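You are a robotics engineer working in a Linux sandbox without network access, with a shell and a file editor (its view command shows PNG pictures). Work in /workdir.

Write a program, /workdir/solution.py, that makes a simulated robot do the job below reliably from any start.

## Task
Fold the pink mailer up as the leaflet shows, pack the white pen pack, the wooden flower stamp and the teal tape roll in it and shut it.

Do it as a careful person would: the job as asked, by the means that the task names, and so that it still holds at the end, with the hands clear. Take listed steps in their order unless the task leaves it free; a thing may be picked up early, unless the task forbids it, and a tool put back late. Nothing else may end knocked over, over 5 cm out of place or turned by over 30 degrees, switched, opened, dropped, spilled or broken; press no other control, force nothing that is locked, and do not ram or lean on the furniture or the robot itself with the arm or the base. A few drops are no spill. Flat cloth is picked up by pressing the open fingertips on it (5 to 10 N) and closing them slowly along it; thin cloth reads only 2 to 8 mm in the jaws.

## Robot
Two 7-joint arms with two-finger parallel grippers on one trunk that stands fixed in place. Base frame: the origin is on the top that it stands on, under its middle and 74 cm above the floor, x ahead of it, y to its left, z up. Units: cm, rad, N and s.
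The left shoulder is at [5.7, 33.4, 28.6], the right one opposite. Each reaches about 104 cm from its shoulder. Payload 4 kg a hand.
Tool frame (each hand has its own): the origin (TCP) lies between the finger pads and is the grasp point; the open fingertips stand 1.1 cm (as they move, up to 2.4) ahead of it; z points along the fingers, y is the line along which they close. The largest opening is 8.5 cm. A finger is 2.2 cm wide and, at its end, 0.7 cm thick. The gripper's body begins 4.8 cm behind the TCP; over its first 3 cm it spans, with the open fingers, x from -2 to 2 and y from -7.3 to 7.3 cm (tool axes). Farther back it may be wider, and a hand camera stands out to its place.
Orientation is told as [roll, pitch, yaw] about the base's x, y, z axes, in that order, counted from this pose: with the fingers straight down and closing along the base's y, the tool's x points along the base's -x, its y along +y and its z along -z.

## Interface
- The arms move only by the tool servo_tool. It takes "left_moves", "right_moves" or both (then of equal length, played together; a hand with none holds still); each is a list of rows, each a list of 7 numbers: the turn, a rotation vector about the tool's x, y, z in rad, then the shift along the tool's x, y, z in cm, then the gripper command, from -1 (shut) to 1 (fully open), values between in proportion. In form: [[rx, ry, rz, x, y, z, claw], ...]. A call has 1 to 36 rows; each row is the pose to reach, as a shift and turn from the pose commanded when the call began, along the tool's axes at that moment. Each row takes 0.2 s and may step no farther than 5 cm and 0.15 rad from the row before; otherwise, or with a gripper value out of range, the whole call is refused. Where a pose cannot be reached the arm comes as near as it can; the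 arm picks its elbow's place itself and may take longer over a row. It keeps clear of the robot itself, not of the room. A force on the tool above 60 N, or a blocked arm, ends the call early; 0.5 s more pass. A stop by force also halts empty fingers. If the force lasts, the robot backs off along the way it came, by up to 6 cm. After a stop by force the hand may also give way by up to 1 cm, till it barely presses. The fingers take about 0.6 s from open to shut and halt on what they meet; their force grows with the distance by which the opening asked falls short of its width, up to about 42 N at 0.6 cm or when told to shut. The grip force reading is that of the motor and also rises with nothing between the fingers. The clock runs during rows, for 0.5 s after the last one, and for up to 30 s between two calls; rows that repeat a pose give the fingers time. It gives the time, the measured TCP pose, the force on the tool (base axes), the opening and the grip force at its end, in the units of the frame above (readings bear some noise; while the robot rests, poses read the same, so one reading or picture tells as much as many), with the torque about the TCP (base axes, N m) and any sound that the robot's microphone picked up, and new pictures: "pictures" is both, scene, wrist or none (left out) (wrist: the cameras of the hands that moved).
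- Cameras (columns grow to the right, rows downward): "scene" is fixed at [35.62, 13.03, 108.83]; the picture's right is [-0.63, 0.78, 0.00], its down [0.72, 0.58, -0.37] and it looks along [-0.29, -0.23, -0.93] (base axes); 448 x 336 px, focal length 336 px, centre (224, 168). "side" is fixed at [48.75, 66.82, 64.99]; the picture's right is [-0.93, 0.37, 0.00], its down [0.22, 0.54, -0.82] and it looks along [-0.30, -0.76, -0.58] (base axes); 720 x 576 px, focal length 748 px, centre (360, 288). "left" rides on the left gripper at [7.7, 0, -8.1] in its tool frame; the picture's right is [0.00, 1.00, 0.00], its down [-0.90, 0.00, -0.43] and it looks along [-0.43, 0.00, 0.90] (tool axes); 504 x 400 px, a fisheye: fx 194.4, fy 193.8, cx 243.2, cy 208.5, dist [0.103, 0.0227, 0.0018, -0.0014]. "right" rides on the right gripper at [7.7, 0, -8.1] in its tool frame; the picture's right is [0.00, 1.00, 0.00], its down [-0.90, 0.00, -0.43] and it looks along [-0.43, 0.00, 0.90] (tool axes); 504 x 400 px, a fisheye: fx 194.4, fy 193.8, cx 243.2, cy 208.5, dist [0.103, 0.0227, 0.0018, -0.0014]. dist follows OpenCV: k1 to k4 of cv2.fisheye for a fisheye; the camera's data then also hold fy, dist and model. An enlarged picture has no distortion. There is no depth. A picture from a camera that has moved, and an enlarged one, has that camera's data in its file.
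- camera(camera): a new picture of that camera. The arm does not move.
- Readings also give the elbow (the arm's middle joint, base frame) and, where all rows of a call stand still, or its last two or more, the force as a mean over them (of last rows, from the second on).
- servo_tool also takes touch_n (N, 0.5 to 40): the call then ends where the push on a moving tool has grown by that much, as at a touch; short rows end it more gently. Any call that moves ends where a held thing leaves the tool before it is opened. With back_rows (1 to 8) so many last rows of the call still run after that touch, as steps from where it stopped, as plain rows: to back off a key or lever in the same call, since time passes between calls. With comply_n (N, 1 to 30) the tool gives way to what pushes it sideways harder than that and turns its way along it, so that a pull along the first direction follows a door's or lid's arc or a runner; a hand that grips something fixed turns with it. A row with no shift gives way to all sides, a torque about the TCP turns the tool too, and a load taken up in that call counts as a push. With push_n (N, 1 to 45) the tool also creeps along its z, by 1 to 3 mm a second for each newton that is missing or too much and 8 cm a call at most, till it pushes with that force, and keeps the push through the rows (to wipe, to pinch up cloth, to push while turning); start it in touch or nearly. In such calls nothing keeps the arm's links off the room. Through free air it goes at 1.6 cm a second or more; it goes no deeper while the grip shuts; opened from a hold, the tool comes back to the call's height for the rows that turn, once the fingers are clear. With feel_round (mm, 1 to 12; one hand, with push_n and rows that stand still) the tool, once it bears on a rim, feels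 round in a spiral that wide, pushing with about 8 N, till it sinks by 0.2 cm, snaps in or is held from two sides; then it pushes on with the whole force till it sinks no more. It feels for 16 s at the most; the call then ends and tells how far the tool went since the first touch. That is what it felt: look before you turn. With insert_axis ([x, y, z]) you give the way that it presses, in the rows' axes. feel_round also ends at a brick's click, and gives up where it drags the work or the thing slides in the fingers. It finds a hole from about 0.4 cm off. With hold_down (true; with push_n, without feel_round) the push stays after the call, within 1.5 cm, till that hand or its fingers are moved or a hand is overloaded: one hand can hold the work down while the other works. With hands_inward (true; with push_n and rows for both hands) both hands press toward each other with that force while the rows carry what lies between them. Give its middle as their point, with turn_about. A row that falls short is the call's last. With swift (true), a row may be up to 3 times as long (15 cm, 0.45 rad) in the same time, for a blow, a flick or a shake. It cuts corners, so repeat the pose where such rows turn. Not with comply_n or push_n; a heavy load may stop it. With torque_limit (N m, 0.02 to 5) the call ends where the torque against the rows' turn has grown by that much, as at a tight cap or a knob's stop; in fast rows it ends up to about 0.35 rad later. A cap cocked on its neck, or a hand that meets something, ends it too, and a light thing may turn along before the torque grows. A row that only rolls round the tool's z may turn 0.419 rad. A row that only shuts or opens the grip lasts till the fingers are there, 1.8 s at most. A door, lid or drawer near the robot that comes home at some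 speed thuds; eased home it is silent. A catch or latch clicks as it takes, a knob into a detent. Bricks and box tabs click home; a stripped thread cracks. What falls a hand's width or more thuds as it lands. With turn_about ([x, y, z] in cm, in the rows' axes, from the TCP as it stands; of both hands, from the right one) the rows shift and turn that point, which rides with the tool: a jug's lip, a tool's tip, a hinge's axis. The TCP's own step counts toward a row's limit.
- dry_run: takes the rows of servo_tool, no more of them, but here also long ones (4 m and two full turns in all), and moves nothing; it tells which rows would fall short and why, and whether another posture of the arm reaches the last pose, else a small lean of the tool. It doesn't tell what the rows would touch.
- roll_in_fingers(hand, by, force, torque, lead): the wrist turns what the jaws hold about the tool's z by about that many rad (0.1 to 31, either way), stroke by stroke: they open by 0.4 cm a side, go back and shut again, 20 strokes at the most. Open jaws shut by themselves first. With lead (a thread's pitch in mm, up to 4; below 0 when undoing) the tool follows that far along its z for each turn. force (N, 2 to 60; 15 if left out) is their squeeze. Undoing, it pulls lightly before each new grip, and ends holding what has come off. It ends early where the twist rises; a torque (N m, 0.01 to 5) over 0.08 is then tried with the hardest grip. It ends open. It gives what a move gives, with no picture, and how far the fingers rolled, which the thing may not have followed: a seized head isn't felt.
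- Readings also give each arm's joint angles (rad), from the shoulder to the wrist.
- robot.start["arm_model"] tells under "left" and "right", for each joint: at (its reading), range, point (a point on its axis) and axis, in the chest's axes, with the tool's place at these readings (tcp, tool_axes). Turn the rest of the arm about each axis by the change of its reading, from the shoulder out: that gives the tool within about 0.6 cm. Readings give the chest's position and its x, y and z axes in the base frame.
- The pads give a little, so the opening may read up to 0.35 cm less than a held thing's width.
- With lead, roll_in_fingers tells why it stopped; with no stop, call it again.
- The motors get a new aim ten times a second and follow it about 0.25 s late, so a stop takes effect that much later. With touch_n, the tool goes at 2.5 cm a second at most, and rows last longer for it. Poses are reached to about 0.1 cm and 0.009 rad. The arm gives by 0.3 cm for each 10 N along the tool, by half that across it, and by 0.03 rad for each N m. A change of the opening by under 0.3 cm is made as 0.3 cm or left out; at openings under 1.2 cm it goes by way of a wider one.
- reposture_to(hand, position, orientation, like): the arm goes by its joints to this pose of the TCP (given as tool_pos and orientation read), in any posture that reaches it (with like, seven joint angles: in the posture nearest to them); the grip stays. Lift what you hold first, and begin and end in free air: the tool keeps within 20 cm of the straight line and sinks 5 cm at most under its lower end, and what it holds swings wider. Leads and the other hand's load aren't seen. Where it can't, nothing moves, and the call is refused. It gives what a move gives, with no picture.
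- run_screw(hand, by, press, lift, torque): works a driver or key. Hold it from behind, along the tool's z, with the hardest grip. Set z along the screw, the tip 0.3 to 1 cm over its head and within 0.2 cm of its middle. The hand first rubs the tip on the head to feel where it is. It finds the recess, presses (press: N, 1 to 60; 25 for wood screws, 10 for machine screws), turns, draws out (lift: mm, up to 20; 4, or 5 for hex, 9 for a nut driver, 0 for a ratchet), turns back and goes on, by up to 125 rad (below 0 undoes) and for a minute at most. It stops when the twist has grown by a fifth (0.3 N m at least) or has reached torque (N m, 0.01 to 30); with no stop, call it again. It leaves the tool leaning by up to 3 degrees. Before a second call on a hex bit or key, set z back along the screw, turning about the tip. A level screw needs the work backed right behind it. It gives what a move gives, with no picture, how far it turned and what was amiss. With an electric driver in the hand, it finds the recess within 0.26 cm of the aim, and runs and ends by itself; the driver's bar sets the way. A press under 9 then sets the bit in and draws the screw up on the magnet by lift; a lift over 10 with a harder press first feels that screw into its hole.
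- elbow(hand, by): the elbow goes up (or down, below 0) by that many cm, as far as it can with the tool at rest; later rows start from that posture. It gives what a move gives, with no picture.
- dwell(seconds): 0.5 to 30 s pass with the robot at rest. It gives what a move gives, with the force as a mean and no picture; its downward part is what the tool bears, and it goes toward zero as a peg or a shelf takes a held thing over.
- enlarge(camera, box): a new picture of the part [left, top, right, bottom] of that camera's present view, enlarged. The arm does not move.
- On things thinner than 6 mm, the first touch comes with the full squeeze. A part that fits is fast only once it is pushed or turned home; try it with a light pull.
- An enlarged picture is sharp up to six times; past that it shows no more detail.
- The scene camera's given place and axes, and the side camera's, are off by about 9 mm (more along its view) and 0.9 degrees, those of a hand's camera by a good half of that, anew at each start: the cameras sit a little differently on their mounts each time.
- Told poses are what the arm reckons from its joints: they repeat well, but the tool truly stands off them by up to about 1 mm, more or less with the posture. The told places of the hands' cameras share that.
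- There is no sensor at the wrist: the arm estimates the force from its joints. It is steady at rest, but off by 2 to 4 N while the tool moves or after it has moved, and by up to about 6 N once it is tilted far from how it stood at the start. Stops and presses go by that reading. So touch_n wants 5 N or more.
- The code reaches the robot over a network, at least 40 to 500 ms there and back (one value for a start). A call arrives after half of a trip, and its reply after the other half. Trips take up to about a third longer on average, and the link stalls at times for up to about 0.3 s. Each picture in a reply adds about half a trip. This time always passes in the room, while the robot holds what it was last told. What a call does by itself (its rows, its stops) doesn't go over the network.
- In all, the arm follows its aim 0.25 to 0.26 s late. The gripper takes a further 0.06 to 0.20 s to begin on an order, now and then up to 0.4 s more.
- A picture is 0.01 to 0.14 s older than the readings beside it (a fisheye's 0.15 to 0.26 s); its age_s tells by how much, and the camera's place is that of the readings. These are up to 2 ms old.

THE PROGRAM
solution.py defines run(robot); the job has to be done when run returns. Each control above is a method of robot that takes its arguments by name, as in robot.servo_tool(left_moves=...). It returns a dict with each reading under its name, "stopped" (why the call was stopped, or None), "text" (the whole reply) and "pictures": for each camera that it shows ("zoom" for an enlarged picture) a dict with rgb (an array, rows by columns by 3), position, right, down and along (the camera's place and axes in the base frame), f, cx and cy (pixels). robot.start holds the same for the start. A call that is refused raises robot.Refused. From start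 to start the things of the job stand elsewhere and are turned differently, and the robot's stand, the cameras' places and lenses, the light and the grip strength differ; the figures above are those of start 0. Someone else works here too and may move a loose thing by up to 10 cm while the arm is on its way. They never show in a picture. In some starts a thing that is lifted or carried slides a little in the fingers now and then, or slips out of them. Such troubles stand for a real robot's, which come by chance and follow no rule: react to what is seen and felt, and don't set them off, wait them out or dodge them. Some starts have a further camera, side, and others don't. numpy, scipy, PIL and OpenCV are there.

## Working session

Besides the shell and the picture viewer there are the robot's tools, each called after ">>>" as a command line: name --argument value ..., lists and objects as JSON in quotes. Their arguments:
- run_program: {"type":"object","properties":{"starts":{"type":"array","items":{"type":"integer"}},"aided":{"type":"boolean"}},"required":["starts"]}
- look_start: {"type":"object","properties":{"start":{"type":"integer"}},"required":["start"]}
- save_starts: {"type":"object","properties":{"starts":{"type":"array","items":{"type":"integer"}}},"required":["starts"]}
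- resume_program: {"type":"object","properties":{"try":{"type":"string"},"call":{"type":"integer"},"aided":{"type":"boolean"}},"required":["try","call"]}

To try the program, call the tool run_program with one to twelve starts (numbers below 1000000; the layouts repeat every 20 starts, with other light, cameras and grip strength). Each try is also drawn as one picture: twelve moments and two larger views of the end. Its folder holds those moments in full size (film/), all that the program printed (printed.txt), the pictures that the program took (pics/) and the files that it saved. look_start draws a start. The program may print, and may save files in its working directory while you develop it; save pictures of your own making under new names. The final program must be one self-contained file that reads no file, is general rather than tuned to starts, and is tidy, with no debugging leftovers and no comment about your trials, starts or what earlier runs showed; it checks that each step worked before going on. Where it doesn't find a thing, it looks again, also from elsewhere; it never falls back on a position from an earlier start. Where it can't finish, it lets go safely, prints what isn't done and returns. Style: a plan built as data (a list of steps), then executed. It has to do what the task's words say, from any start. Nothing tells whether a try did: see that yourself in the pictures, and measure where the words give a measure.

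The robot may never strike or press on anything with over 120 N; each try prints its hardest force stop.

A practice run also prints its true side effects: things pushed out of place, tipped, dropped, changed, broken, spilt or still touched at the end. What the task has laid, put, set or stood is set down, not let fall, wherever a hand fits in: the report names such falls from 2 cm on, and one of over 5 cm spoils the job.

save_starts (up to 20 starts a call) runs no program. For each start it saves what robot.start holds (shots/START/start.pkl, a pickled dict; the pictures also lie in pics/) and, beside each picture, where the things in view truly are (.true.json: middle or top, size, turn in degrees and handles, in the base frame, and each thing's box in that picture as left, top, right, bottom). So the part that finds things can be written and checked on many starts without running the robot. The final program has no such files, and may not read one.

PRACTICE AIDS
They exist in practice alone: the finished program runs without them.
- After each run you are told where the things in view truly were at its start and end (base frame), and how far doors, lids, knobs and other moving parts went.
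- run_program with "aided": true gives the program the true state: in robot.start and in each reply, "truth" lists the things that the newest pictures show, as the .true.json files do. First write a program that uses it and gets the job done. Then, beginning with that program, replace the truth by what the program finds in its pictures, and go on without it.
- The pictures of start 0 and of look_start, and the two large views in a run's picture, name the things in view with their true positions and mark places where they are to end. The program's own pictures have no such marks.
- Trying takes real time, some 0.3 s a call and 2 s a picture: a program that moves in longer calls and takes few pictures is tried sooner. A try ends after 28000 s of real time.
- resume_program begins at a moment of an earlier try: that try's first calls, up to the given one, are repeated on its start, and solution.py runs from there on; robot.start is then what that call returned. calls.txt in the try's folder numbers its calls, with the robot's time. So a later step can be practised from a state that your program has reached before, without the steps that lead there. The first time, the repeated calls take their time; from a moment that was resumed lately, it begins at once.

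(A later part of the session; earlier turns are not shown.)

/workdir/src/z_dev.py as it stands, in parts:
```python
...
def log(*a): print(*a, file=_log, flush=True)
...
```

>>> run_program --starts '[0,1,2,3,8,9,12,14,15,17]' --aided true

```text
start 0: the program ran to its end; ended at 124 s after 73 calls; force stops 0; side effects: mailer flap is still touched; picture: runs/053_start0/film.png
truly, at the start (base frame, cm): pink mailer middle [10.1, -16.1, 0.2], turned 94.0 degrees; white pen pack middle [5.1, 19.5, 1.8], turned 92.0 degrees; pink mailer inside top [9.7, -16.2, 0.3], turned 94.0 degrees; wooden flower stamp middle [18.0, 17.9, 1.8], turned -178.0 degrees; teal tape roll middle [25.5, 21.7, 1.7], turned 92.0 degrees; pink mailer front wall middle [18.8, -15.5, 0.2], turned to -0.0 degrees (shut 90.0, open 0.0); pink mailer right front ear middle [17.9, -4.3, 0.2], turned to -0.0 degrees (shut 90.0, open 0.0); pink mailer left front ear middle [19.5, -26.8, 0.2], turned to -0.0 degrees (shut 90.0, open 0.0)
truly, at the end (base frame, cm): pink mailer middle [23.0, -18.5, 1.1], turned 70.0 degrees; white pen pack middle [5.1, 19.5, 1.8], turned 92.0 degrees; pink mailer inside top [22.6, -18.4, 1.2], turned 70.0 degrees; wooden flower stamp middle [18.0, 17.9, 1.8], turned -178.0 degrees; teal tape roll middle [25.5, 21.7, 1.7], turned 92.0 degrees; pink mailer front wall middle [30.5, -21.3, 4.2], turned to 26.7 degrees (shut 90.0, open 0.0); pink mailer right front ear middle [34.3, -10.6, 4.1], turned to 0.0 degrees (shut 90.0, open 0.0); pink mailer tuck flap middle [0.5, -10.3, 8.4], turned to 0.4 degrees (shut 90.0, open 0.0); pink mailer left front ear middle [26.5, -31.8, 4.1], turned to -0.0 degrees (shut 90.0, open 0.0);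 pink mailer lid middle [7.7, -12.9, 5.1], turned to -0.2 degrees (shut 90.0, open 0.0); pink mailer right outer wall middle [27.5, -6.3, 1.1], turned to 0.0 degrees (shut 90.0, open 0.0); pink mailer left lid wing middle [4.0, -23.2, 5.0], turned to 0.1 degrees (shut 90.0, open 0.0); pink mailer right wall top middle [28.8, -2.6, 1.1], turned to 0.3 degrees (shut 90.0, open 0.0); pink mailer left outer wall middle [18.5, -30.7, 1.1], turned to 0.0 degrees (shut 90.0, open 0.0); pink mailer right lid wing middle [11.5, -2.7, 5.0], turned to 0.3 degrees (shut 90.0, open 0.0); pink mailer back wall middle [15.1, -15.6, 1.6], turned to 33.7 degrees (shut 90.0, open 0.0)
truly, parts that move: pink mailer front wall turns from 90 (shut) to 0 (open) degrees: -0 at the start, -7.6 to 54.8 on the way, 26.7 at the end; pink mailer right front ear turns from 90 (shut) to 0 (open) degrees: -0 at the start, -0 to -0 on the way, 0 at the end; pink mailer left front ear turns from 90 (shut) to 0 (open) degrees: -0 at the start, -0 to -0 on the way, -0 at the end; pink mailer left outer wall turns from 90 (shut) to 0 (open) degrees: -0 at the start, -0 to 0.4 on the way, 0 at the end; pink mailer left wall top turns from 90 (shut) to 0 (open) degrees: 0 at the start, 0 to 0 on the way, 0 at the end; pink mailer left inner wall turns from 90 (shut) to 0 (open) degrees: 0 at the start, 0 to 0 on the way, 0 at the end; pink mailer left back ear turns from 90 (shut) to 0 (open) degrees: 0 at the start, 0 to 0.1 on the way, 0.1 at the end; pink mailer back wall turns from 90 (shut) to 0 (open) degrees: -0 at the start, -0 to 79.1 on the way, 33.7 at the end

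start 1: the program ran to its end; ended at 125 s after 73 calls; force stops 0; side effects: mailer flap is still touched; picture: runs/053_start1/film.png
truly, at the start (base frame, cm): pink mailer middle [24.4, -22.8, 0.2], turned 100.0 degrees; white pen pack middle [8.0, 16.2, 1.8], turned 82.0 degrees; pink mailer inside top [24.0, -22.9, 0.3], turned 100.0 degrees; wooden flower stamp middle [20.4, 12.4, 1.8], turned 172.0 degrees; teal tape roll middle [28.5, 14.7, 1.7], turned 82.0 degrees; pink mailer left front ear middle [34.9, -32.4, 0.2], turned to -0.0 degrees (shut 90.0, open 0.0); pink mailer front wall middle [33.1, -21.3, 0.2], turned to -0.0 degrees (shut 90.0, open 0.0); pink mailer left outer wall middle [26.7, -35.6, 0.2], turned to -0.0 degrees (shut 90.0, open 0.0); pink mailer left wall top middle [27.4, -39.5, 0.2], turned to 0.0 degrees (shut 90.0, open 0.0); pink mailer left inner wall middle [28.0, -43.4, 0.2], turned to 0.0 degrees (shut 90.0, open 0.0); pink mailer right inner wall middle [20.8, -2.2, 0.2], turned to 0.0 degrees (shut 90.0, open 0.0); pink mailer right front ear middle [31.0, -10.2, 0.2], turned to -0.0 degrees (shut 90.0, open 0.0); order board middle [15.9, 15.1, 0.5], turned 82.0 degrees; pink mailer right wall top middle [21.5, -6.1, 0.2], turned to 0.0 degrees (shut 90.0, open 0.0); pink mailer left back ear middle [17.9, -35.4, 0.2], turned to 0.0 degrees (shut 90.0, open 0.0); pink mailer right outer wall middle [22.2, -10.0, 0.2], turned to -0.0 degrees (shut 90.0, open 0.0)
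truly, at the end (base frame, cm): pink mailer middle [22.9, -18.5, 1.1], turned 70.0 degrees; white pen pack middle [8.0, 16.2, 1.8], turned 82.0 degrees; pink mailer inside top [22.5, -18.4, 1.1], turned 70.0 degrees; wooden flower stamp middle [20.4, 12.4, 1.8], turned 172.0 degrees; teal tape roll middle [28.5, 14.7, 1.7], turned 82.0 degrees; pink mailer front wall middle [30.4, -21.3, 4.1], turned to 26.8 degrees (shut 90.0, open 0.0); pink mailer right front ear middle [34.1, -10.6, 4.1], turned to 0.0 degrees (shut 90.0, open 0.0); pink mailer tuck flap middle [0.4, -10.4, 8.4], turned to 0.4 degrees (shut 90.0, open 0.0); pink mailer left front ear middle [26.4, -31.8, 4.1], turned to -0.0 degrees (shut 90.0, open 0.0); pink mailer lid middle [7.5, -13.0, 5.1], turned to -0.2 degrees (shut 90.0, open 0.0); pink mailer right outer wall middle [27.3, -6.3, 1.1], turned to 0.0 degrees (shut 90.0, open 0.0); pink mailer left lid wing middle [3.9, -23.3, 5.0], turned to 0.1 degrees (shut 90.0, open 0.0); pink mailer right wall top middle [28.6, -2.6, 1.1], turned to 0.4 degrees (shut 90.0, open 0.0); pink mailer right lid wing middle [11.3, -2.8, 5.1], turned to 0.3 degrees (shut 90.0, open 0.0); pink mailer left outer wall middle [18.5, -30.8, 1.1], turned to 0.0 degrees (shut 90.0, open 0.0); pink mailer back wall middle [14.9, -15.7, 1.6], turned to 33.6 degrees (shut 90.0, open 0.0)
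truly, parts that move: pink mailer left front ear turns from 90 (shut) to 0 (open) degrees: -0 at the start, -0 to -0 on the way, -0 at the end; pink mailer front wall turns from 90 (shut) to 0 (open) degrees: -0 at the start, -6.5 to 54.4 on the way, 26.8 at the end; pink mailer left outer wall turns from 90 (shut) to 0 (open) degrees: -0 at the start, -0 to 0.3 on the way, 0 at the end; pink mailer left wall top turns from 90 (shut) to 0 (open) degrees: 0 at the start, 0 to 0 on the way, 0 at the end; pink mailer left inner wall turns from 90 (shut) to 0 (open) degrees: 0 at the start, 0 to 0 on the way, 0 at the end; pink mailer right inner wall turns from 90 (shut) to 0 (open) degrees: 0 at the start, 0 to 0 on the way, -0 at the end; pink mailer right front ear turns from 90 (shut) to 0 (open) degrees: -0 at the start, -0 to -0 on the way, 0 at the end; pink mailer right wall top turns from 90 (shut) to 0 (open) degrees: 0 at the start, 0 to 0.4 on the way, 0.4 at the end

start 2: the program ran to its end; ended at 124 s after 73 calls; force stops 0; side effects: mailer flap is still touched; picture: runs/053_start2/film.png
truly, at the start (base frame, cm): pink mailer middle [22.9, -7.5, 0.2], turned 24.0 degrees; white pen pack middle [39.6, 27.8, 1.8], turned 35.0 degrees; pink mailer inside top [22.7, -7.1, 0.3], turned 24.0 degrees; wooden flower stamp middle [45.2, 16.2, 1.8], turned 125.0 degrees; teal tape roll middle [52.5, 11.8, 1.7], turned 35.0 degrees; pink mailer right inner wall middle [41.9, 1.0, 0.2], turned to 0.0 degrees (shut 90.0, open 0.0); pink mailer right wall top middle [38.4, -0.6, 0.2], turned to 0.0 degrees (shut 90.0, open 0.0); pink mailer right front ear middle [36.7, -10.8, 0.2], turned to -0.0 degrees (shut 90.0, open 0.0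); pink mailer right outer wall middle [34.7, -2.2, 0.2], turned to -0.0 degrees (shut 90.0, open 0.0); order board middle [44.1, 21.2, 0.5], turned 35.0 degrees; pink mailer right back ear middle [29.6, 5.0, 0.2], turned to 0.0 degrees (shut 90.0, open 0.0); pink mailer front wall middle [26.5, -15.5, 0.2], turned to -0.0 degrees (shut 90.0, open 0.0); pink mailer back wall middle [19.3, 0.5, 0.2], turned to -0.0 degrees (shut 90.0, open 0.0); pink mailer right lid wing middle [25.7, 12.8, 0.2], turned to 0.0 degrees (shut 90.0, open 0.0); yellow t-shirt middle [26.4, 45.7, 2.2], its own corners (two of the hem, then the upper outer ends) [[31.6, 43.8, 0.3], [25.7, 45.6, 0.2], [28.5, 52.4, 0.1], [21.4, 34.5, 0.1]], the middle of its top edge [20.7, 46.5, 0.2], 22% lying open; pink mailer left front ear middle [16.1, -20.0, 0.2], turned to -0.0 degrees (shut 90.0, open 0.0)
truly, at the end (base frame, cm): pink mailer middle [22.9, -18.7, 1.1], turned 70.0 degrees; white pen pack middle [39.6, 27.8, 1.8], turned 35.0 degrees; pink mailer inside top [22.5, -18.6, 1.2], turned 70.0 degrees; wooden flower stamp middle [45.2, 16.2, 1.8], turned 125.0 degrees; teal tape roll middle [52.5, 11.8, 1.7], turned 35.0 degrees; pink mailer front wall middle [30.4, -21.5, 4.2], turned to 26.3 degrees (shut 90.0, open 0.0); pink mailer right front ear middle [34.2, -10.9, 4.1], turned to 0.0 degrees (shut 90.0, open 0.0); pink mailer tuck flap middle [0.5, -10.4, 8.3], turned to 0.3 degrees (shut 90.0, open 0.0); pink mailer left front ear middle [26.4, -32.0, 4.1], turned to 0.0 degrees (shut 90.0, open 0.0); pink mailer lid middle [7.6, -13.0, 5.1], turned to -0.3 degrees (shut 90.0, open 0.0); pink mailer right outer wall middle [27.4, -6.5, 1.1], turned to 0.0 degrees (shut 90.0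, open 0.0); pink mailer left lid wing middle [3.9, -23.3, 5.0], turned to 0.1 degrees (shut 90.0, open 0.0); pink mailer right wall top middle [28.8, -2.8, 1.1], turned to -0.0 degrees (shut 90.0, open 0.0); pink mailer right lid wing middle [11.5, -2.9, 5.0], turned to 0.3 degrees (shut 90.0, open 0.0); pink mailer left outer wall middle [18.4, -30.9, 1.1], turned to 0.0 degrees (shut 90.0, open 0.0); pink mailer back wall middle [15.0, -15.8, 1.6], turned to 33.8 degrees (shut 90.0, open 0.0)
truly, parts that move: pink mailer right inner wall turns from 90 (shut) to 0 (open) degrees: 0 at the start, 0 to 0 on the way, -0 at the end; pink mailer right wall top turns from 90 (shut) to 0 (open) degrees: 0 at the start, 0 to 0 on the way, -0 at the end; pink mailer right front ear turns from 90 (shut) to 0 (open) degrees: -0 at the start, -0 to -0 on the way, 0 at the end; pink mailer right outer wall turns from 90 (shut) to 0 (open) degrees: -0 at the start, -0 to 0.7 on the way, 0 at the end; pink mailer right back ear turns from 90 (shut) to 0 (open) degrees: 0 at the start, 0 to 0.2 on the way, 0.2 at the end; pink mailer front wall turns from 90 (shut) to 0 (open) degrees: -0 at the start, -6.7 to 54.8 on the way, 26.3 at the end; pink mailer back wall turns from 90 (shut) to 0 (open) degrees: -0 at the start, -0 to 78.7 on the way, 33.8 at the end; pink mailer right lid wing turns from 90 (shut) to 0 (open) degrees: 0 at the start, 0 to 0.3 on the way, 0.3 at the end

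start 3: the program ran to its end; ended at 139 s after 72 calls; force stops 0; side effects: mailer flap is still touched; picture: runs/053_start3/film.png
truly, at the start (base frame, cm): pink mailer middle [14.6, -15.4, 0.2], turned 54.0 degrees; white pen pack middle [1.2, 18.6, 1.8], turned 92.0 degrees; pink mailer inside top [14.2, -15.1, 0.3], turned 54.0 degrees; wooden flower stamp middle [14.1, 17.2, 1.8], turned -178.0 degrees; teal tape roll middle [21.6, 21.0, 1.7], turned 92.0 degrees; pink mailer right front ear middle [28.2, -11.3, 0.2], turned to -0.0 degrees (shut 90.0, open 0.0); pink mailer right inner wall middle [26.8, 1.6, 0.2], turned to 0.0 degrees (shut 90.0, open 0.0); pink mailer right wall top middle [24.5, -1.6, 0.2], turned to 0.0 degrees (shut 90.0, open 0.0); pink mailer right outer wall middle [22.2, -4.8, 0.2], turned to -0.0 degrees (shut 90.0, open 0.0); pink mailer front wall middle [21.7, -20.5, 0.2], turned to -0.0 degrees (shut 90.0, open 0.0); pink mailer right back ear middle [14.1, -1.2, 0.2], turned to 0.0 degrees (shut 90.0, open 0.0)
truly, at the end (base frame, cm): pink mailer middle [23.0, -18.8, 1.1], turned 69.0 degrees; white pen pack middle [1.2, 18.6, 1.8], turned 92.0 degrees; pink mailer inside top [22.6, -18.7, 1.2], turned 69.0 degrees; wooden flower stamp middle [14.1, 17.2, 1.8], turned -178.0 degrees; teal tape roll middle [21.6, 21.0, 1.7], turned 92.0 degrees; pink mailer front wall middle [30.4, -21.7, 4.3], turned to 26.7 degrees (shut 90.0, open 0.0); pink mailer right front ear middle [34.4, -11.1, 4.2], turned to 0.0 degrees (shut 90.0, open 0.0); pink mailer tuck flap middle [0.7, -10.1, 8.4], turned to 0.3 degrees (shut 90.0, open 0.0); pink mailer left front ear middle [26.2, -32.2, 4.2],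 turned to 0.0 degrees (shut 90.0, open 0.0); pink mailer right outer wall middle [27.7, -6.7, 1.1], turned to 0.0 degrees (shut 90.0, open 0.0); pink mailer lid middle [7.8, -12.9, 5.1], turned to -0.2 degrees (shut 90.0, open 0.0); pink mailer left lid wing middle [3.9, -23.1, 5.0], turned to 0.1 degrees (shut 90.0, open 0.0); pink mailer right wall top middle [29.2, -3.0, 1.1], turned to -0.0 degrees (shut 90.0, open 0.0); pink mailer right lid wing middle [11.8, -2.8, 5.0], turned to 0.3 degrees (shut 90.0, open 0.0); pink mailer left outer wall middle [18.3, -30.9, 1.1], turned to 0.0 degrees (shut 90.0, open 0.0); pink mailer right inner wall middle [30.6, 0.6, 1.1], turned to -0.0 degrees (shut 90.0, open 0.0)
truly, parts that move: pink mailer right front ear turns from 90 (shut) to 0 (open) degrees: -0 at the start, -0 to -0 on the way, 0 at the end; pink mailer right inner wall turns from 90 (shut) to 0 (open) degrees: 0 at the start, 0 to 0 on the way, -0 at the end; pink mailer right wall top turns from 90 (shut) to 0 (open) degrees: 0 at the start, 0 to 0 on the way, -0 at the end; pink mailer right outer wall turns from 90 (shut) to 0 (open) degrees: -0 at the start, -0 to 0.8 on the way, 0 at the end; pink mailer front wall turns from 90 (shut) to 0 (open) degrees: -0 at the start, -7.1 to 54.7 on the way, 26.7 at the end; pink mailer right back ear turns from 90 (shut) to 0 (open) degrees: 0 at the start, 0 to 0.2 on the way, 0.2 at the end; pink mailer left front ear turns from 90 (shut) to 0 (open) degrees: -0 at the start, -0 to -0 on the way, 0 at the end; pink mailer left outer wall turns from 90 (shut) to 0 (open) degrees: -0 at the start, -0 to 0.3 on the way, 0 at the end

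start 8: the program ran to its end; ended at 114 s after 75 calls; force stops 0; side effects: mailer flap is still touched; picture: runs/053_start8/film.png
truly, at the start (base frame, cm): pink mailer middle [13.0, -16.6, 0.2], turned 125.0 degrees; white pen pack middle [2.1, 18.0, 1.8], turned 95.0 degrees; pink mailer inside top [12.7, -16.8, 0.3], turned 125.0 degrees; wooden flower stamp middle [15.1, 17.2, 1.8], turned -175.0 degrees; teal tape roll middle [22.4, 21.4, 1.7], turned 95.0 degrees; pink mailer left front ear middle [26.6, -20.9, 0.2], turned to -0.0 degrees (shut 90.0, open 0.0); pink mailer front wall middle [20.2, -11.6, 0.2], turned to -0.0 degrees (shut 90.0, open 0.0); pink mailer left outer wall middle [20.5, -27.3, 0.2], turned to -0.0 degrees (shut 90.0, open 0.0); pink mailer left wall top middle [22.8, -30.5, 0.2], turned to 0.0 degrees (shut 90.0, open 0.0); pink mailer left inner wall middle [25.0, -33.7, 0.2], turned to 0.0 degrees (shut 90.0, open 0.0); pink mailer right front ear middle [13.6, -2.4, 0.2], turned to -0.0 degrees (shut 90.0, open 0.0)
truly, at the end (base frame, cm): pink mailer middle [22.8, -18.5, 1.0], turned 68.0 degrees; white pen pack middle [2.1, 18.0, 1.8], turned 95.0 degrees; pink mailer inside top [22.5, -18.4, 1.1], turned 68.0 degrees; wooden flower stamp middle [15.1, 17.2, 1.8], turned -175.0 degrees; teal tape roll middle [22.4, 21.4, 1.7], turned 95.0 degrees; pink mailer front wall middle [30.3, -21.5, 3.9], turned to 26.5 degrees (shut 90.0, open 0.0); pink mailer right front ear middle [34.4, -11.1, 3.8], turned to 0.0 degrees (shut 90.0, open 0.0); pink mailer tuck flap middle [0.8, -9.6, 8.8], turned to 0.4 degrees (shut 90.0, open 0.0); pink mailer left front ear middle [26.0, -32.0, 3.8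], turned to -0.0 degrees (shut 90.0, open 0.0); pink mailer lid middle [7.8, -12.4, 5.3], turned to -0.1 degrees (shut 90.0, open 0.0); pink mailer right outer wall middle [27.7, -6.5, 1.0], turned to 0.1 degrees (shut 90.0, open 0.0); pink mailer left lid wing middle [3.8, -22.6, 5.3], turned to 0.1 degrees (shut 90.0, open 0.0); pink mailer right wall top middle [29.2, -2.8, 1.0], turned to 0.3 degrees (shut 90.0, open 0.0); pink mailer right lid wing middle [12.0, -2.4, 5.3], turned to 0.3 degrees (shut 90.0, open 0.0); pink mailer left outer wall middle [18.0, -30.6, 1.0], turned to 0.0 degrees (shut 90.0, open 0.0); pink mailer right inner wall middle [30.7, 0.8, 1.0], turned to -0.0 degrees (shut 90.0, open 0.0)
truly, parts that move: pink mailer left front ear turns from 90 (shut) to 0 (open) degrees: -0 at the start, -0 to -0 on the way, -0 at the end; pink mailer front wall turns from 90 (shut) to 0 (open) degrees: -0 at the start, -6.8 to 54.3 on the way, 26.5 at the end; pink mailer left outer wall turns from 90 (shut) to 0 (open) degrees: -0 at the start, -0 to 0.2 on the way, 0 at the end; pink mailer left wall top turns from 90 (shut) to 0 (open) degrees: 0 at the start, 0 to 0 on the way, -0 at the end; pink mailer left inner wall turns from 90 (shut) to 0 (open) degrees: 0 at the start, 0 to 0 on the way, 0 at the end; pink mailer right front ear turns from 90 (shut) to 0 (open) degrees: -0 at the start, -0 to -0 on the way, 0 at the end; pink mailer left back ear turns from 90 (shut) to 0 (open) degrees: 0 at the start, 0 to 0.1 on the way, 0.1 at the end; pink mailer back wall turns from 90 (shut) to 0 (open) degrees: -0 at the start, -0 to 78.4 on the way, 33.9 at the end

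start 9: the program ran to its end; ended at 109 s after 74 calls; force stops 0; side effects: mailer flap is still touched; picture: runs/053_start9/film.png
truly, at the start (base frame, cm): pink mailer middle [21.4, -21.3, 0.2], turned 118.0 degrees; white pen pack middle [7.5, 17.0, 1.8], turned 87.0 degrees; pink mailer inside top [21.1, -21.5, 0.3], turned 118.0 degrees; wooden flower stamp middle [20.2, 14.2, 1.8], turned 177.0 degrees; teal tape roll middle [28.1, 17.3, 1.7], turned 87.0 degrees; pink mailer left front ear middle [34.3, -27.2, 0.2], turned to -0.0 degrees (shut 90.0, open 0.0); pink mailer front wall middle [29.2, -17.2, 0.2], turned to -0.0 degrees (shut 90.0, open 0.0); pink mailer left wall top middle [29.3, -36.3, 0.2], turned to 0.0 degrees (shut 90.0, open 0.0); pink mailer left outer wall middle [27.5, -32.8, 0.2], turned to -0.0 degrees (shut 90.0, open 0.0); pink mailer left inner wall middle [31.2, -39.7, 0.2], turned to 0.0 degrees (shut 90.0, open 0.0); pink mailer right front ear middle [23.8, -7.3, 0.2], turned to -0.0 degrees (shut 90.0, open 0.0); order board middle [15.5, 16.5, 0.5], turned 87.0 degrees; pink mailer left back ear middle [19.0, -35.3, 0.2], turned to 0.0 degrees (shut 90.0, open 0.0); pink mailer right wall top middle [13.5, -6.2, 0.2], turned to 0.0 degrees (shut 90.0, open 0.0); pink mailer right outer wall middle [15.4, -9.8, 0.2], turned to -0.0 degrees (shut 90.0, open 0.0); pink mailer right inner wall middle [11.7, -2.8, 0.2], turned to 0.0 degrees (shut 90.0, open 0.0)
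truly, at the end (base frame, cm): pink mailer middle [22.9, -18.6, 1.1], turned 70.0 degrees; white pen pack middle [7.5, 17.0, 1.8], turned 87.0 degrees; pink mailer inside top [22.5, -18.5, 1.1], turned 70.0 degrees; wooden flower stamp middle [20.2, 14.2, 1.8], turned 177.0 degrees; teal tape roll middle [28.1, 17.3, 1.7], turned 87.0 degrees; pink mailer front wall middle [30.4, -21.3, 4.1], turned to 26.5 degrees (shut 90.0, open 0.0); pink mailer right front ear middle [34.2, -10.7, 4.0], turned to 0.0 degrees (shut 90.0, open 0.0); pink mailer tuck flap middle [0.4, -10.5, 8.3], turned to 0.3 degrees (shut 90.0, open 0.0); pink mailer left front ear middle [26.5, -31.9, 4.0], turned to -0.0 degrees (shut 90.0, open 0.0); pink mailer lid middle [7.6, -13.0, 5.1], turned to -0.2 degrees (shut 90.0, open 0.0); pink mailer right outer wall middle [27.4, -6.4, 1.1], turned to 0.0 degrees (shut 90.0, open 0.0); pink mailer left lid wing middle [3.9, -23.3, 5.0], turned to 0.1 degrees (shut 90.0, open 0.0); pink mailer right wall top middle [28.7, -2.6, 1.1], turned to 0.3 degrees (shut 90.0, open 0.0); pink mailer left outer wall middle [18.5, -30.8, 1.1], turned to 0.0 degrees (shut 90.0, open 0.0); pink mailer right lid wing middle [11.3, -2.8, 5.0], turned to 0.3 degrees (shut 90.0, open 0.0); pink mailer back wall middle [15.0, -15.7, 1.6], turned to 33.3 degrees (shut 90.0, open 0.0)
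truly, parts that move: pink mailer left front ear turns from 90 (shut) to 0 (open) degrees: -0 at the start, -0 to -0 on the way, -0 at the end; pink mailer front wall turns from 90 (shut) to 0 (open) degrees: -0 at the start, -7 to 54.4 on the way, 26.5 at the end; pink mailer left wall top turns from 90 (shut) to 0 (open) degrees: 0 at the start, 0 to 0 on the way, -0 at the end; pink mailer left outer wall turns from 90 (shut) to 0 (open) degrees: -0 at the start, -0 to 0.2 on the way, 0 at the end; pink mailer left inner wall turns from 90 (shut) to 0 (open) degrees: 0 at the start, 0 to 0 on the way, 0 at the end; pink mailer right front ear turns from 90 (shut) to 0 (open) degrees: -0 at the start, -0 to -0 on the way, 0 at the end; pink mailer left back ear turns from 90 (shut) to 0 (open) degrees: 0 at the start, 0 to 0.1 on the way, 0.1 at the end; pink mailer right wall top turns from 90 (shut) to 0 (open) degrees: 0 at the start, 0 to 0.3 on the way, 0.3 at the end

start 12: the program ran to its end; ended at 140 s after 72 calls; force stops 0; side effects: mailer flap is still touched; picture: runs/053_start12/film.png
truly, at the start (base frame, cm): pink mailer middle [19.4, -5.6, 0.2], turned 23.0 degrees; white pen pack middle [58.1, 21.6, 1.8], turned -109.0 degrees; pink mailer inside top [19.2, -5.2, 0.3], turned 23.0 degrees; wooden flower stamp middle [46.7, 27.8, 1.8], turned -19.0 degrees; teal tape roll middle [38.3, 27.0, 1.7], turned -109.0 degrees; pink mailer right inner wall middle [38.5, 2.6, 0.2], turned to 0.0 degrees (shut 90.0, open 0.0); pink mailer right front ear middle [33.1, -9.1, 0.2], turned to -0.0 degrees (shut 90.0, open 0.0); pink mailer right wall top middle [35.0, 1.1, 0.2], turned to 0.0 degrees (shut 90.0, open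 0.0); pink mailer right outer wall middle [31.3, -0.5, 0.2], turned to -0.0 degrees (shut 90.0, open 0.0); pink mailer right back ear middle [26.3, 6.8, 0.2], turned to 0.0 degrees (shut 90.0, open 0.0); pink mailer front wall middle [22.8, -13.7, 0.2], turned to -0.0 degrees (shut 90.0, open 0.0); yellow t-shirt middle [26.4, 45.8, 2.2], its own corners (two of the hem, then the upper outer ends) [[31.6, 43.9, 0.3], [25.7, 45.6, 0.2], [28.4, 52.4, 0.1], [21.4, 34.5, 0.1]], the middle of its top edge [20.7, 46.5, 0.2], 22% lying open; order board middle [50.5, 24.3, 0.5], turned -109.0 degrees; pink mailer back wall middle [15.9, 2.5, 0.2], turned to -0.0 degrees (shut 90.0, open 0.0); pink mailer right lid wing middle [22.5, 14.6, 0.2], turned to 0.0 degrees (shut 90.0, open 0.0); pink mailer left front ear middle [12.4, -18.0, 0.2], turned to -0.0 degrees (shut 90.0, open 0.0)
truly, at the end (base frame, cm): pink mailer middle [23.0, -18.7, 1.1], turned 70.0 degrees; white pen pack middle [58.1, 21.6, 1.8], turned -109.0 degrees; pink mailer inside top [22.6, -18.5, 1.2], turned 70.0 degrees; wooden flower stamp middle [46.7, 27.8, 1.8], turned -19.0 degrees; teal tape roll middle [38.3, 27.0, 1.7], turned -109.0 degrees; pink mailer front wall middle [30.5, -21.5, 4.2], turned to 26.8 degrees (shut 90.0, open 0.0); pink mailer right front ear middle [34.3, -10.9, 4.2], turned to 0.0 degrees (shut 90.0, open 0.0); pink mailer tuck flap middle [0.6, -10.3, 8.3], turned to 0.4 degrees (shut 90.0, open 0.0); pink mailer left front ear middle [26.5, -32.0, 4.2], turned to 0.0 degrees (shut 90.0, open 0.0); pink mailer lid middle [7.7, -13.0, 5.0], turned to -0.2 degrees (shut 90.0, open 0.0); pink mailer right outer wall middle [27.6, -6.5, 1.1], turned to 0.0 degrees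 (shut 90.0, open 0.0); pink mailer left lid wing middle [4.0, -23.2, 5.0], turned to 0.1 degrees (shut 90.0, open 0.0); pink mailer right wall top middle [29.0, -2.8, 1.1], turned to -0.0 degrees (shut 90.0, open 0.0); pink mailer right lid wing middle [11.6, -2.8, 5.0], turned to 0.3 degrees (shut 90.0, open 0.0); pink mailer left outer wall middle [18.5, -30.9, 1.1], turned to 0.0 degrees (shut 90.0, open 0.0); pink mailer back wall middle [15.1, -15.7, 1.6], turned to 33.9 degrees (shut 90.0, open 0.0)
truly, parts that move: pink mailer right inner wall turns from 90 (shut) to 0 (open) degrees: 0 at the start, 0 to 0 on the way, -0 at the end; pink mailer right front ear turns from 90 (shut) to 0 (open) degrees: -0 at the start, -0 to -0 on the way, 0 at the end; pink mailer right wall top turns from 90 (shut) to 0 (open) degrees: 0 at the start, 0 to 0 on the way, -0 at the end; pink mailer right outer wall turns from 90 (shut) to 0 (open) degrees: -0 at the start, -0 to 0.6 on the way, 0 at the end; pink mailer right back ear turns from 90 (shut) to 0 (open) degrees: 0 at the start, 0 to 0.2 on the way, 0.2 at the end; pink mailer front wall turns from 90 (shut) to 0 (open) degrees: -0 at the start, -7.1 to 54.7 on the way, 26.8 at the end; pink mailer back wall turns from 90 (shut) to 0 (open) degrees: -0 at the start, -0 to 78.8 on the way, 33.9 at the end; pink mailer right lid wing turns from 90 (shut) to 0 (open) degrees: 0 at the start, 0 to 0.3 on the way, 0.3 at the end

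start 14: the program ran to its end; ended at 311 s after 160 calls; force stops 0; side effects: mailer front is still touched; picture: runs/053_start14/film.png
truly, at the start (base frame, cm): pink mailer middle [25.5, -20.0, 0.2], turned 112.0 degrees; white pen pack middle [7.4, 19.3, 1.8], turned 80.0 degrees; pink mailer inside top [25.1, -20.1, 0.3], turned 112.0 degrees; wooden flower stamp middle [19.7, 15.2, 1.8], turned 170.0 degrees; teal tape roll middle [27.9, 17.4, 1.7], turned 80.0 degrees; pink mailer left front ear middle [37.7, -27.1, 0.2], turned to -0.0 degrees (shut 90.0, open 0.0); pink mailer front wall middle [33.6, -16.7, 0.2], turned to -0.0 degrees (shut 90.0, open 0.0); pink mailer left outer wall middle [30.4, -32.0, 0.2], turned to -0.0 degrees (shut 90.0, open 0.0); pink mailer left wall top middle [31.9, -35.7, 0.2], turned to 0.0 degrees (shut 90.0, open 0.0); pink mailer left inner wall middle [33.4, -39.3, 0.2], turned to 0.0 degrees (shut 90.0, open 0.0); pink mailer right front ear middle [29.2, -6.3, 0.2], turned to -0.0 degrees (shut 90.0, open 0.0); pink mailer left back ear middle [21.7, -33.7, 0.2], turned to 0.0 degrees (shut 90.0, open 0.0); pink mailer back wall middle [17.3, -23.3, 0.2], turned to -0.0 degrees (shut 90.0, open 0.0); pink mailer right outer wall middle [20.5, -8.0, 0.2], turned to -0.0 degrees (shut 90.0, open 0.0); pink mailer right wall top middle [19.0, -4.3, 0.2], turned to 0.0 degrees (shut 90.0, open 0.0); pink mailer right inner wall middle [17.5, -0.7, 0.2], turned to 0.0 degrees (shut 90.0, open 0.0)
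truly, at the end (base frame, cm): pink mailer middle [27.5, -19.8, 0.2], turned 77.0 degrees; white pen pack middle [7.4, 19.3, 1.8], turned 80.0 degrees; pink mailer inside top [27.1, -19.7, 0.3], turned 77.0 degrees; wooden flower stamp middle [19.7, 15.2, 1.8], turned 170.0 degrees; teal tape roll middle [27.9, 17.4, 1.7], turned 80.0 degrees; pink mailer right wall top middle [29.5, -11.0, 7.6], turned to 69.7 degrees (shut 90.0, open 0.0); pink mailer right lid wing middle [23.5, -7.8, 12.3], turned to 0.4 degrees (shut 90.0, open 0.0); pink mailer left front ear middle [30.1, -32.0, 3.7], turned to -0.0 degrees (shut 90.0, open 0.0); pink mailer front wall middle [32.5, -21.0, 3.8], turned to 89.9 degrees (shut 90.0, open 0.0); pink mailer right inner wall middle [29.4, -11.5, 4.2], turned to 107.7 degrees (shut 90.0, open 0.0); pink mailer right outer wall middle [29.6, -10.7, 3.8], turned to 89.8 degrees (shut 90.0, open 0.0); pink mailer right back ear middle [26.3, -10.3, 3.9], turned to 89.5 degrees (shut 90.0, open 0.0); pink mailer right front ear middle [32.3, -11.7, 3.7], turned to 89.5 degrees (shut 90.0, open 0.0); pink mailer lid middle [21.1, -18.4, 12.4], turned to 0.7 degrees (shut 90.0, open 0.0); pink mailer left outer wall middle [24.7, -32.5, 0.2], turned to 0.5 degrees (shut 90.0, open 0.0); pink mailer left back ear middle [19.1, -29.4, 3.6], turned to -13.2 degrees (shut 90.0, open 0.0)
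truly, parts that move: pink mailer left front ear turns from 90 (shut) to 0 (open) degrees: -0 at the start, -0.1 to -0 on the way, -0 at the end; pink mailer front wall turns from 90 (shut) to 0 (open) degrees: -0 at the start, -6.2 to 90.2 on the way, 89.9 at the end; pink mailer left outer wall turns from 90 (shut) to 0 (open) degrees: -0 at the start, -0 to 3 on the way, 0.5 at the end; pink mailer left wall top turns from 90 (shut) to 0 (open) degrees: 0 at the start, 0 to 3.9 on the way, 1.2 at the end; pink mailer left inner wall turns from 90 (shut) to 0 (open) degrees: 0 at the start, 0 to 0 on the way, -0 at the end; pink mailer right front ear turns from 90 (shut) to 0 (open) degrees: -0 at the start, -0 to 158.2 on the way, 89.5 at the end; pink mailer left back ear turns from 90 (shut) to 0 (open) degrees: 0 at the start, -29.6 to 0.1 on the way, -13.2 at the end; pink mailer back wall turns from 90 (shut) to 0 (open) degrees: -0 at the start, -0 to 147.7 on the way, 83.1 at the end

start 15: the program ran to its end; ended at 118 s after 72 calls; force stops 0; side effects: mailer flap is still touched; picture: runs/053_start15/film.png
truly, at the start (base frame, cm): pink mailer middle [24.4, -12.3, 0.2], turned 27.0 degrees; white pen pack middle [39.1, 27.5, 1.8], turned 50.0 degrees; pink mailer inside top [24.2, -11.9, 0.3], turned 27.0 degrees; wooden flower stamp middle [47.7, 17.8, 1.8], turned 140.0 degrees; teal tape roll middle [55.8, 15.6, 1.7], turned 50.0 degrees; pink mailer right front ear middle [38.3, -14.9, 0.2], turned to -0.0 degrees (shut 90.0, open 0.0); pink mailer right wall top middle [39.5, -4.6, 0.2], turned to 0.0 degrees (shut 90.0, open 0.0); pink mailer right inner wall middle [43.0, -2.9, 0.2], turned to 0.0 degrees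 (shut 90.0, open 0.0); pink mailer right outer wall middle [36.0, -6.4, 0.2], turned to -0.0 degrees (shut 90.0, open 0.0); pink mailer right back ear middle [30.5, 0.5, 0.2], turned to 0.0 degrees (shut 90.0, open 0.0); pink mailer front wall middle [28.3, -20.1, 0.2], turned to -0.0 degrees (shut 90.0, open 0.0); order board middle [45.2, 22.4, 0.5], turned 50.0 degrees; pink mailer back wall middle [20.4, -4.4, 0.2], turned to -0.0 degrees (shut 90.0, open 0.0); pink mailer right lid wing middle [26.2, 8.1, 0.2], turned to 0.0 degrees (shut 90.0, open 0.0); pink mailer left front ear middle [18.2, -25.1, 0.2], turned to -0.0 degrees (shut 90.0, open 0.0); pink mailer lid middle [16.5, 3.3, 0.2], turned to -0.0 degrees (shut 90.0, open 0.0)
truly, at the end (base frame, cm): pink mailer middle [22.9, -18.9, 1.1], turned 69.0 degrees; white pen pack middle [39.1, 27.5, 1.8], turned 50.0 degrees; pink mailer inside top [22.5, -18.7, 1.2], turned 69.0 degrees; wooden flower stamp middle [47.7, 17.8, 1.8], turned 140.0 degrees; teal tape roll middle [55.8, 15.6, 1.7], turned 50.0 degrees; pink mailer front wall middle [30.4, -21.8, 4.2], turned to 25.9 degrees (shut 90.0, open 0.0); pink mailer right front ear middle [34.3, -11.2, 4.1], turned to 0.0 degrees (shut 90.0, open 0.0); pink mailer tuck flap middle [0.6, -10.3, 8.3], turned to 0.5 degrees (shut 90.0, open 0.0); pink mailer left front ear middle [26.2, -32.2, 4.1], turned to 0.0 degrees (shut 90.0, open 0.0); pink mailer right outer wall middle [27.6, -6.8, 1.1], turned to 0.1 degrees (shut 90.0, open 0.0); pink mailer lid middle [7.6, -13.0, 5.0], turned to -0.1 degrees (shut 90.0, open 0.0); pink mailer left lid wing middle [3.8, -23.2, 5.0], turned to 0.1 degrees (shut 90.0, open 0.0); pink mailer right wall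 top middle [29.0, -3.0, 1.1], turned to -0.0 degrees (shut 90.0, open 0.0); pink mailer right lid wing middle [11.7, -2.9, 5.0], turned to 0.3 degrees (shut 90.0, open 0.0); pink mailer left outer wall middle [18.2, -31.0, 1.1], turned to 0.0 degrees (shut 90.0, open 0.0); pink mailer right inner wall middle [30.4, 0.6, 1.1], turned to -0.0 degrees (shut 90.0, open 0.0)
truly, parts that move: pink mailer right front ear turns from 90 (shut) to 0 (open) degrees: -0 at the start, -0 to -0 on the way, 0 at the end; pink mailer right wall top turns from 90 (shut) to 0 (open) degrees: 0 at the start, 0 to 0 on the way, -0 at the end; pink mailer right inner wall turns from 90 (shut) to 0 (open) degrees: 0 at the start, 0 to 0 on the way, -0 at the end; pink mailer right outer wall turns from 90 (shut) to 0 (open) degrees: -0 at the start, -0 to 0.5 on the way, 0.1 at the end; pink mailer right back ear turns from 90 (shut) to 0 (open) degrees: 0 at the start, 0 to 0.2 on the way, 0.2 at the end; pink mailer front wall turns from 90 (shut) to 0 (open) degrees: -0 at the start, -7.8 to 55.4 on the way, 25.9 at the end; pink mailer back wall turns from 90 (shut) to 0 (open) degrees: -0 at the start, -0 to 79.1 on the way, 33.7 at the end; pink mailer right lid wing turns from 90 (shut) to 0 (open) degrees: 0 at the start, 0 to 0.3 on the way, 0.3 at the end

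start 17: the program ran to its end; ended at 113 s after 75 calls; force stops 0; side effects: mailer flap is still touched; picture: runs/053_start17/film.png
truly, at the start (base frame, cm): pink mailer middle [24.4, -18.8, 0.2], turned 120.0 degrees; white pen pack middle [7.4, 19.0, 1.8], turned 85.0 degrees; pink mailer inside top [24.0, -19.0, 0.3], turned 120.0 degrees; wooden flower stamp middle [19.9, 15.8, 1.8], turned 175.0 degrees; teal tape roll middle [27.9, 18.6, 1.7], turned 85.0 degrees; pink mailer left front ear middle [37.5, -24.2, 0.2], turned to -0.0 degrees (shut 90.0, open 0.0); pink mailer front wall middle [32.0, -14.4, 0.2], turned to -0.0 degrees (shut 90.0, open 0.0); pink mailer left outer wall middle [30.8, -30.0, 0.2], turned to -0.0 degrees (shut 90.0, open 0.0); pink mailer right front ear middle [26.3, -4.7, 0.2], turned to -0.0 degrees (shut 90.0, open 0.0); pink mailer left wall top middle [32.8, -33.5, 0.2], turned to 0.0 degrees (shut 90.0, open 0.0); pink mailer left inner wall middle [34.7, -36.9, 0.2], turned to 0.0 degrees (shut 90.0, open 0.0); pink mailer right outer wall middle [17.9, -7.5, 0.2], turned to -0.0 degrees (shut 90.0, open 0.0); pink mailer left back ear middle [22.5, -32.8, 0.2], turned to 0.0 degrees (shut 90.0, open 0.0); pink mailer back wall middle [16.7, -23.1, 0.2], turned to -0.0 degrees (shut 90.0, open 0.0); order board middle [15.4, 18.3, 0.5], turned 85.0 degrees; pink mailer right wall top middle [15.9, -4.0, 0.2], turned to 0.0 degrees (shut 90.0, open 0.0)
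truly, at the end (base frame, cm): pink mailer middle [22.9, -18.4, 1.0], turned 68.0 degrees; white pen pack middle [7.4, 19.0, 1.8], turned 85.0 degrees; pink mailer inside top [22.5, -18.3, 1.1], turned 68.0 degrees; wooden flower stamp middle [19.9, 15.8, 1.8], turned 175.0 degrees; teal tape roll middle [27.9, 18.6, 1.7], turned 85.0 degrees; pink mailer front wall middle [30.3, -21.4, 4.0], turned to 26.7 degrees (shut 90.0, open 0.0); pink mailer right front ear middle [34.4, -10.8, 4.0], turned to 0.0 degrees (shut 90.0, open 0.0); pink mailer tuck flap middle [0.7, -9.7, 8.5], turned to 0.3 degrees (shut 90.0, open 0.0); pink mailer left front ear middle [26.1, -31.8, 4.0], turned to -0.0 degrees (shut 90.0, open 0.0); pink mailer lid middle [7.7, -12.4, 5.2], turned to -0.2 degrees (shut 90.0, open 0.0); pink mailer right outer wall middle [27.7, -6.3, 1.0], turned to 0.1 degrees (shut 90.0, open 0.0); pink mailer left lid wing middle [3.8, -22.6, 5.1], turned to 0.0 degrees (shut 90.0, open 0.0); pink mailer right wall top middle [29.1, -2.6, 1.1], turned to 0.3 degrees (shut 90.0, open 0.0); pink mailer left outer wall middle [18.1, -30.5, 1.0], turned to 0.0 degrees (shut 90.0, open 0.0); pink mailer right lid wing middle [11.8, -2.4, 5.1], turned to 0.5 degrees (shut 90.0, open 0.0); pink mailer back wall middle [15.0, -15.3, 1.7], turned to 33.7 degrees (shut 90.0, open 0.0)
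truly, parts that move: pink mailer left front ear turns from 90 (shut) to 0 (open) degrees: -0 at the start, -0 to -0 on the way, -0 at the end; pink mailer front wall turns from 90 (shut) to 0 (open) degrees: -0 at the start, -6.2 to 54.2 on the way, 26.7 at the end; pink mailer left outer wall turns from 90 (shut) to 0 (open) degrees: -0 at the start, -0 to 0.1 on the way, 0 at the end; pink mailer right front ear turns from 90 (shut) to 0 (open) degrees: -0 at the start, -0 to -0 on the way, 0 at the end; pink mailer left wall top turns from 90 (shut) to 0 (open) degrees: 0 at the start, 0 to 0 on the way, -0 at the end; pink mailer left inner wall turns from 90 (shut) to 0 (open) degrees: 0 at the start, 0 to 0 on the way, 0 at the end; pink mailer right outer wall turns from 90 (shut) to 0 (open) degrees: -0 at the start, -0 to 0.7 on the way, 0.1 at the end; pink mailer left back ear turns from 90 (shut) to 0 (open) degrees: 0 at the start, 0 to 0.1 on the way, 0.1 at the end
```

```bash
cd /workdir && cat > sum.sh <<'E'
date; for d in runs/$1*; do echo "$d $(grep '^==' $d/log.txt | tail -1) $(grep real $d/log.txt | cut -c1-9)"; grep -e FAIL -e RETRY $d/log.txt | cut -c1-230; done
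E
sh sum.sh 053
```

```text
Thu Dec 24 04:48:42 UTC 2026
runs/053_start0 == 2 crease the back wall #35 54s real 370.
FAIL Failed('the back wall lies flat') [('crease_back', 680), ('require', 35)]
runs/053_start1 == 2 crease the back wall #35 54s real 392.
FAIL Failed('the back wall lies flat') [('crease_back', 680), ('require', 35)]
runs/053_start12 == 2 crease the back wall #34 63s real 403.
FAIL Failed('the back wall lies flat') [('crease_back', 680), ('require', 35)]
runs/053_start14 == 8 roll the first side wall over its ears #133 269s real 951.
FAIL Failed("the wall's tab is not home") [('roll_side', 788), ('require', 35)]
runs/053_start15 == 2 crease the back wall #34 53s real 369.
FAIL Failed('the back wall lies flat') [('crease_back', 680), ('require', 35)]
runs/053_start17 == 2 crease the back wall #37 50s real 351.
FAIL Failed('the back wall lies flat') [('crease_back', 680), ('require', 35)]
runs/053_start2 == 2 crease the back wall #35 55s real 385.
FAIL Failed('the back wall lies flat') [('crease_back', 680), ('require', 35)]
runs/053_start3 == 2 crease the back wall #34 60s real 382.
FAIL Failed('the back wall lies flat') [('crease_back', 680), ('require', 35)]
runs/053_start8 == 2 crease the back wall #37 50s real 362.
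FAIL Failed('the back wall lies flat') [('crease_back', 680), ('require', 35)]
runs/053_start9 == 2 crease the back wall #36 47s real 341.
FAIL Failed('the back wall lies flat') [('crease_back', 680), ('require', 35)]
```

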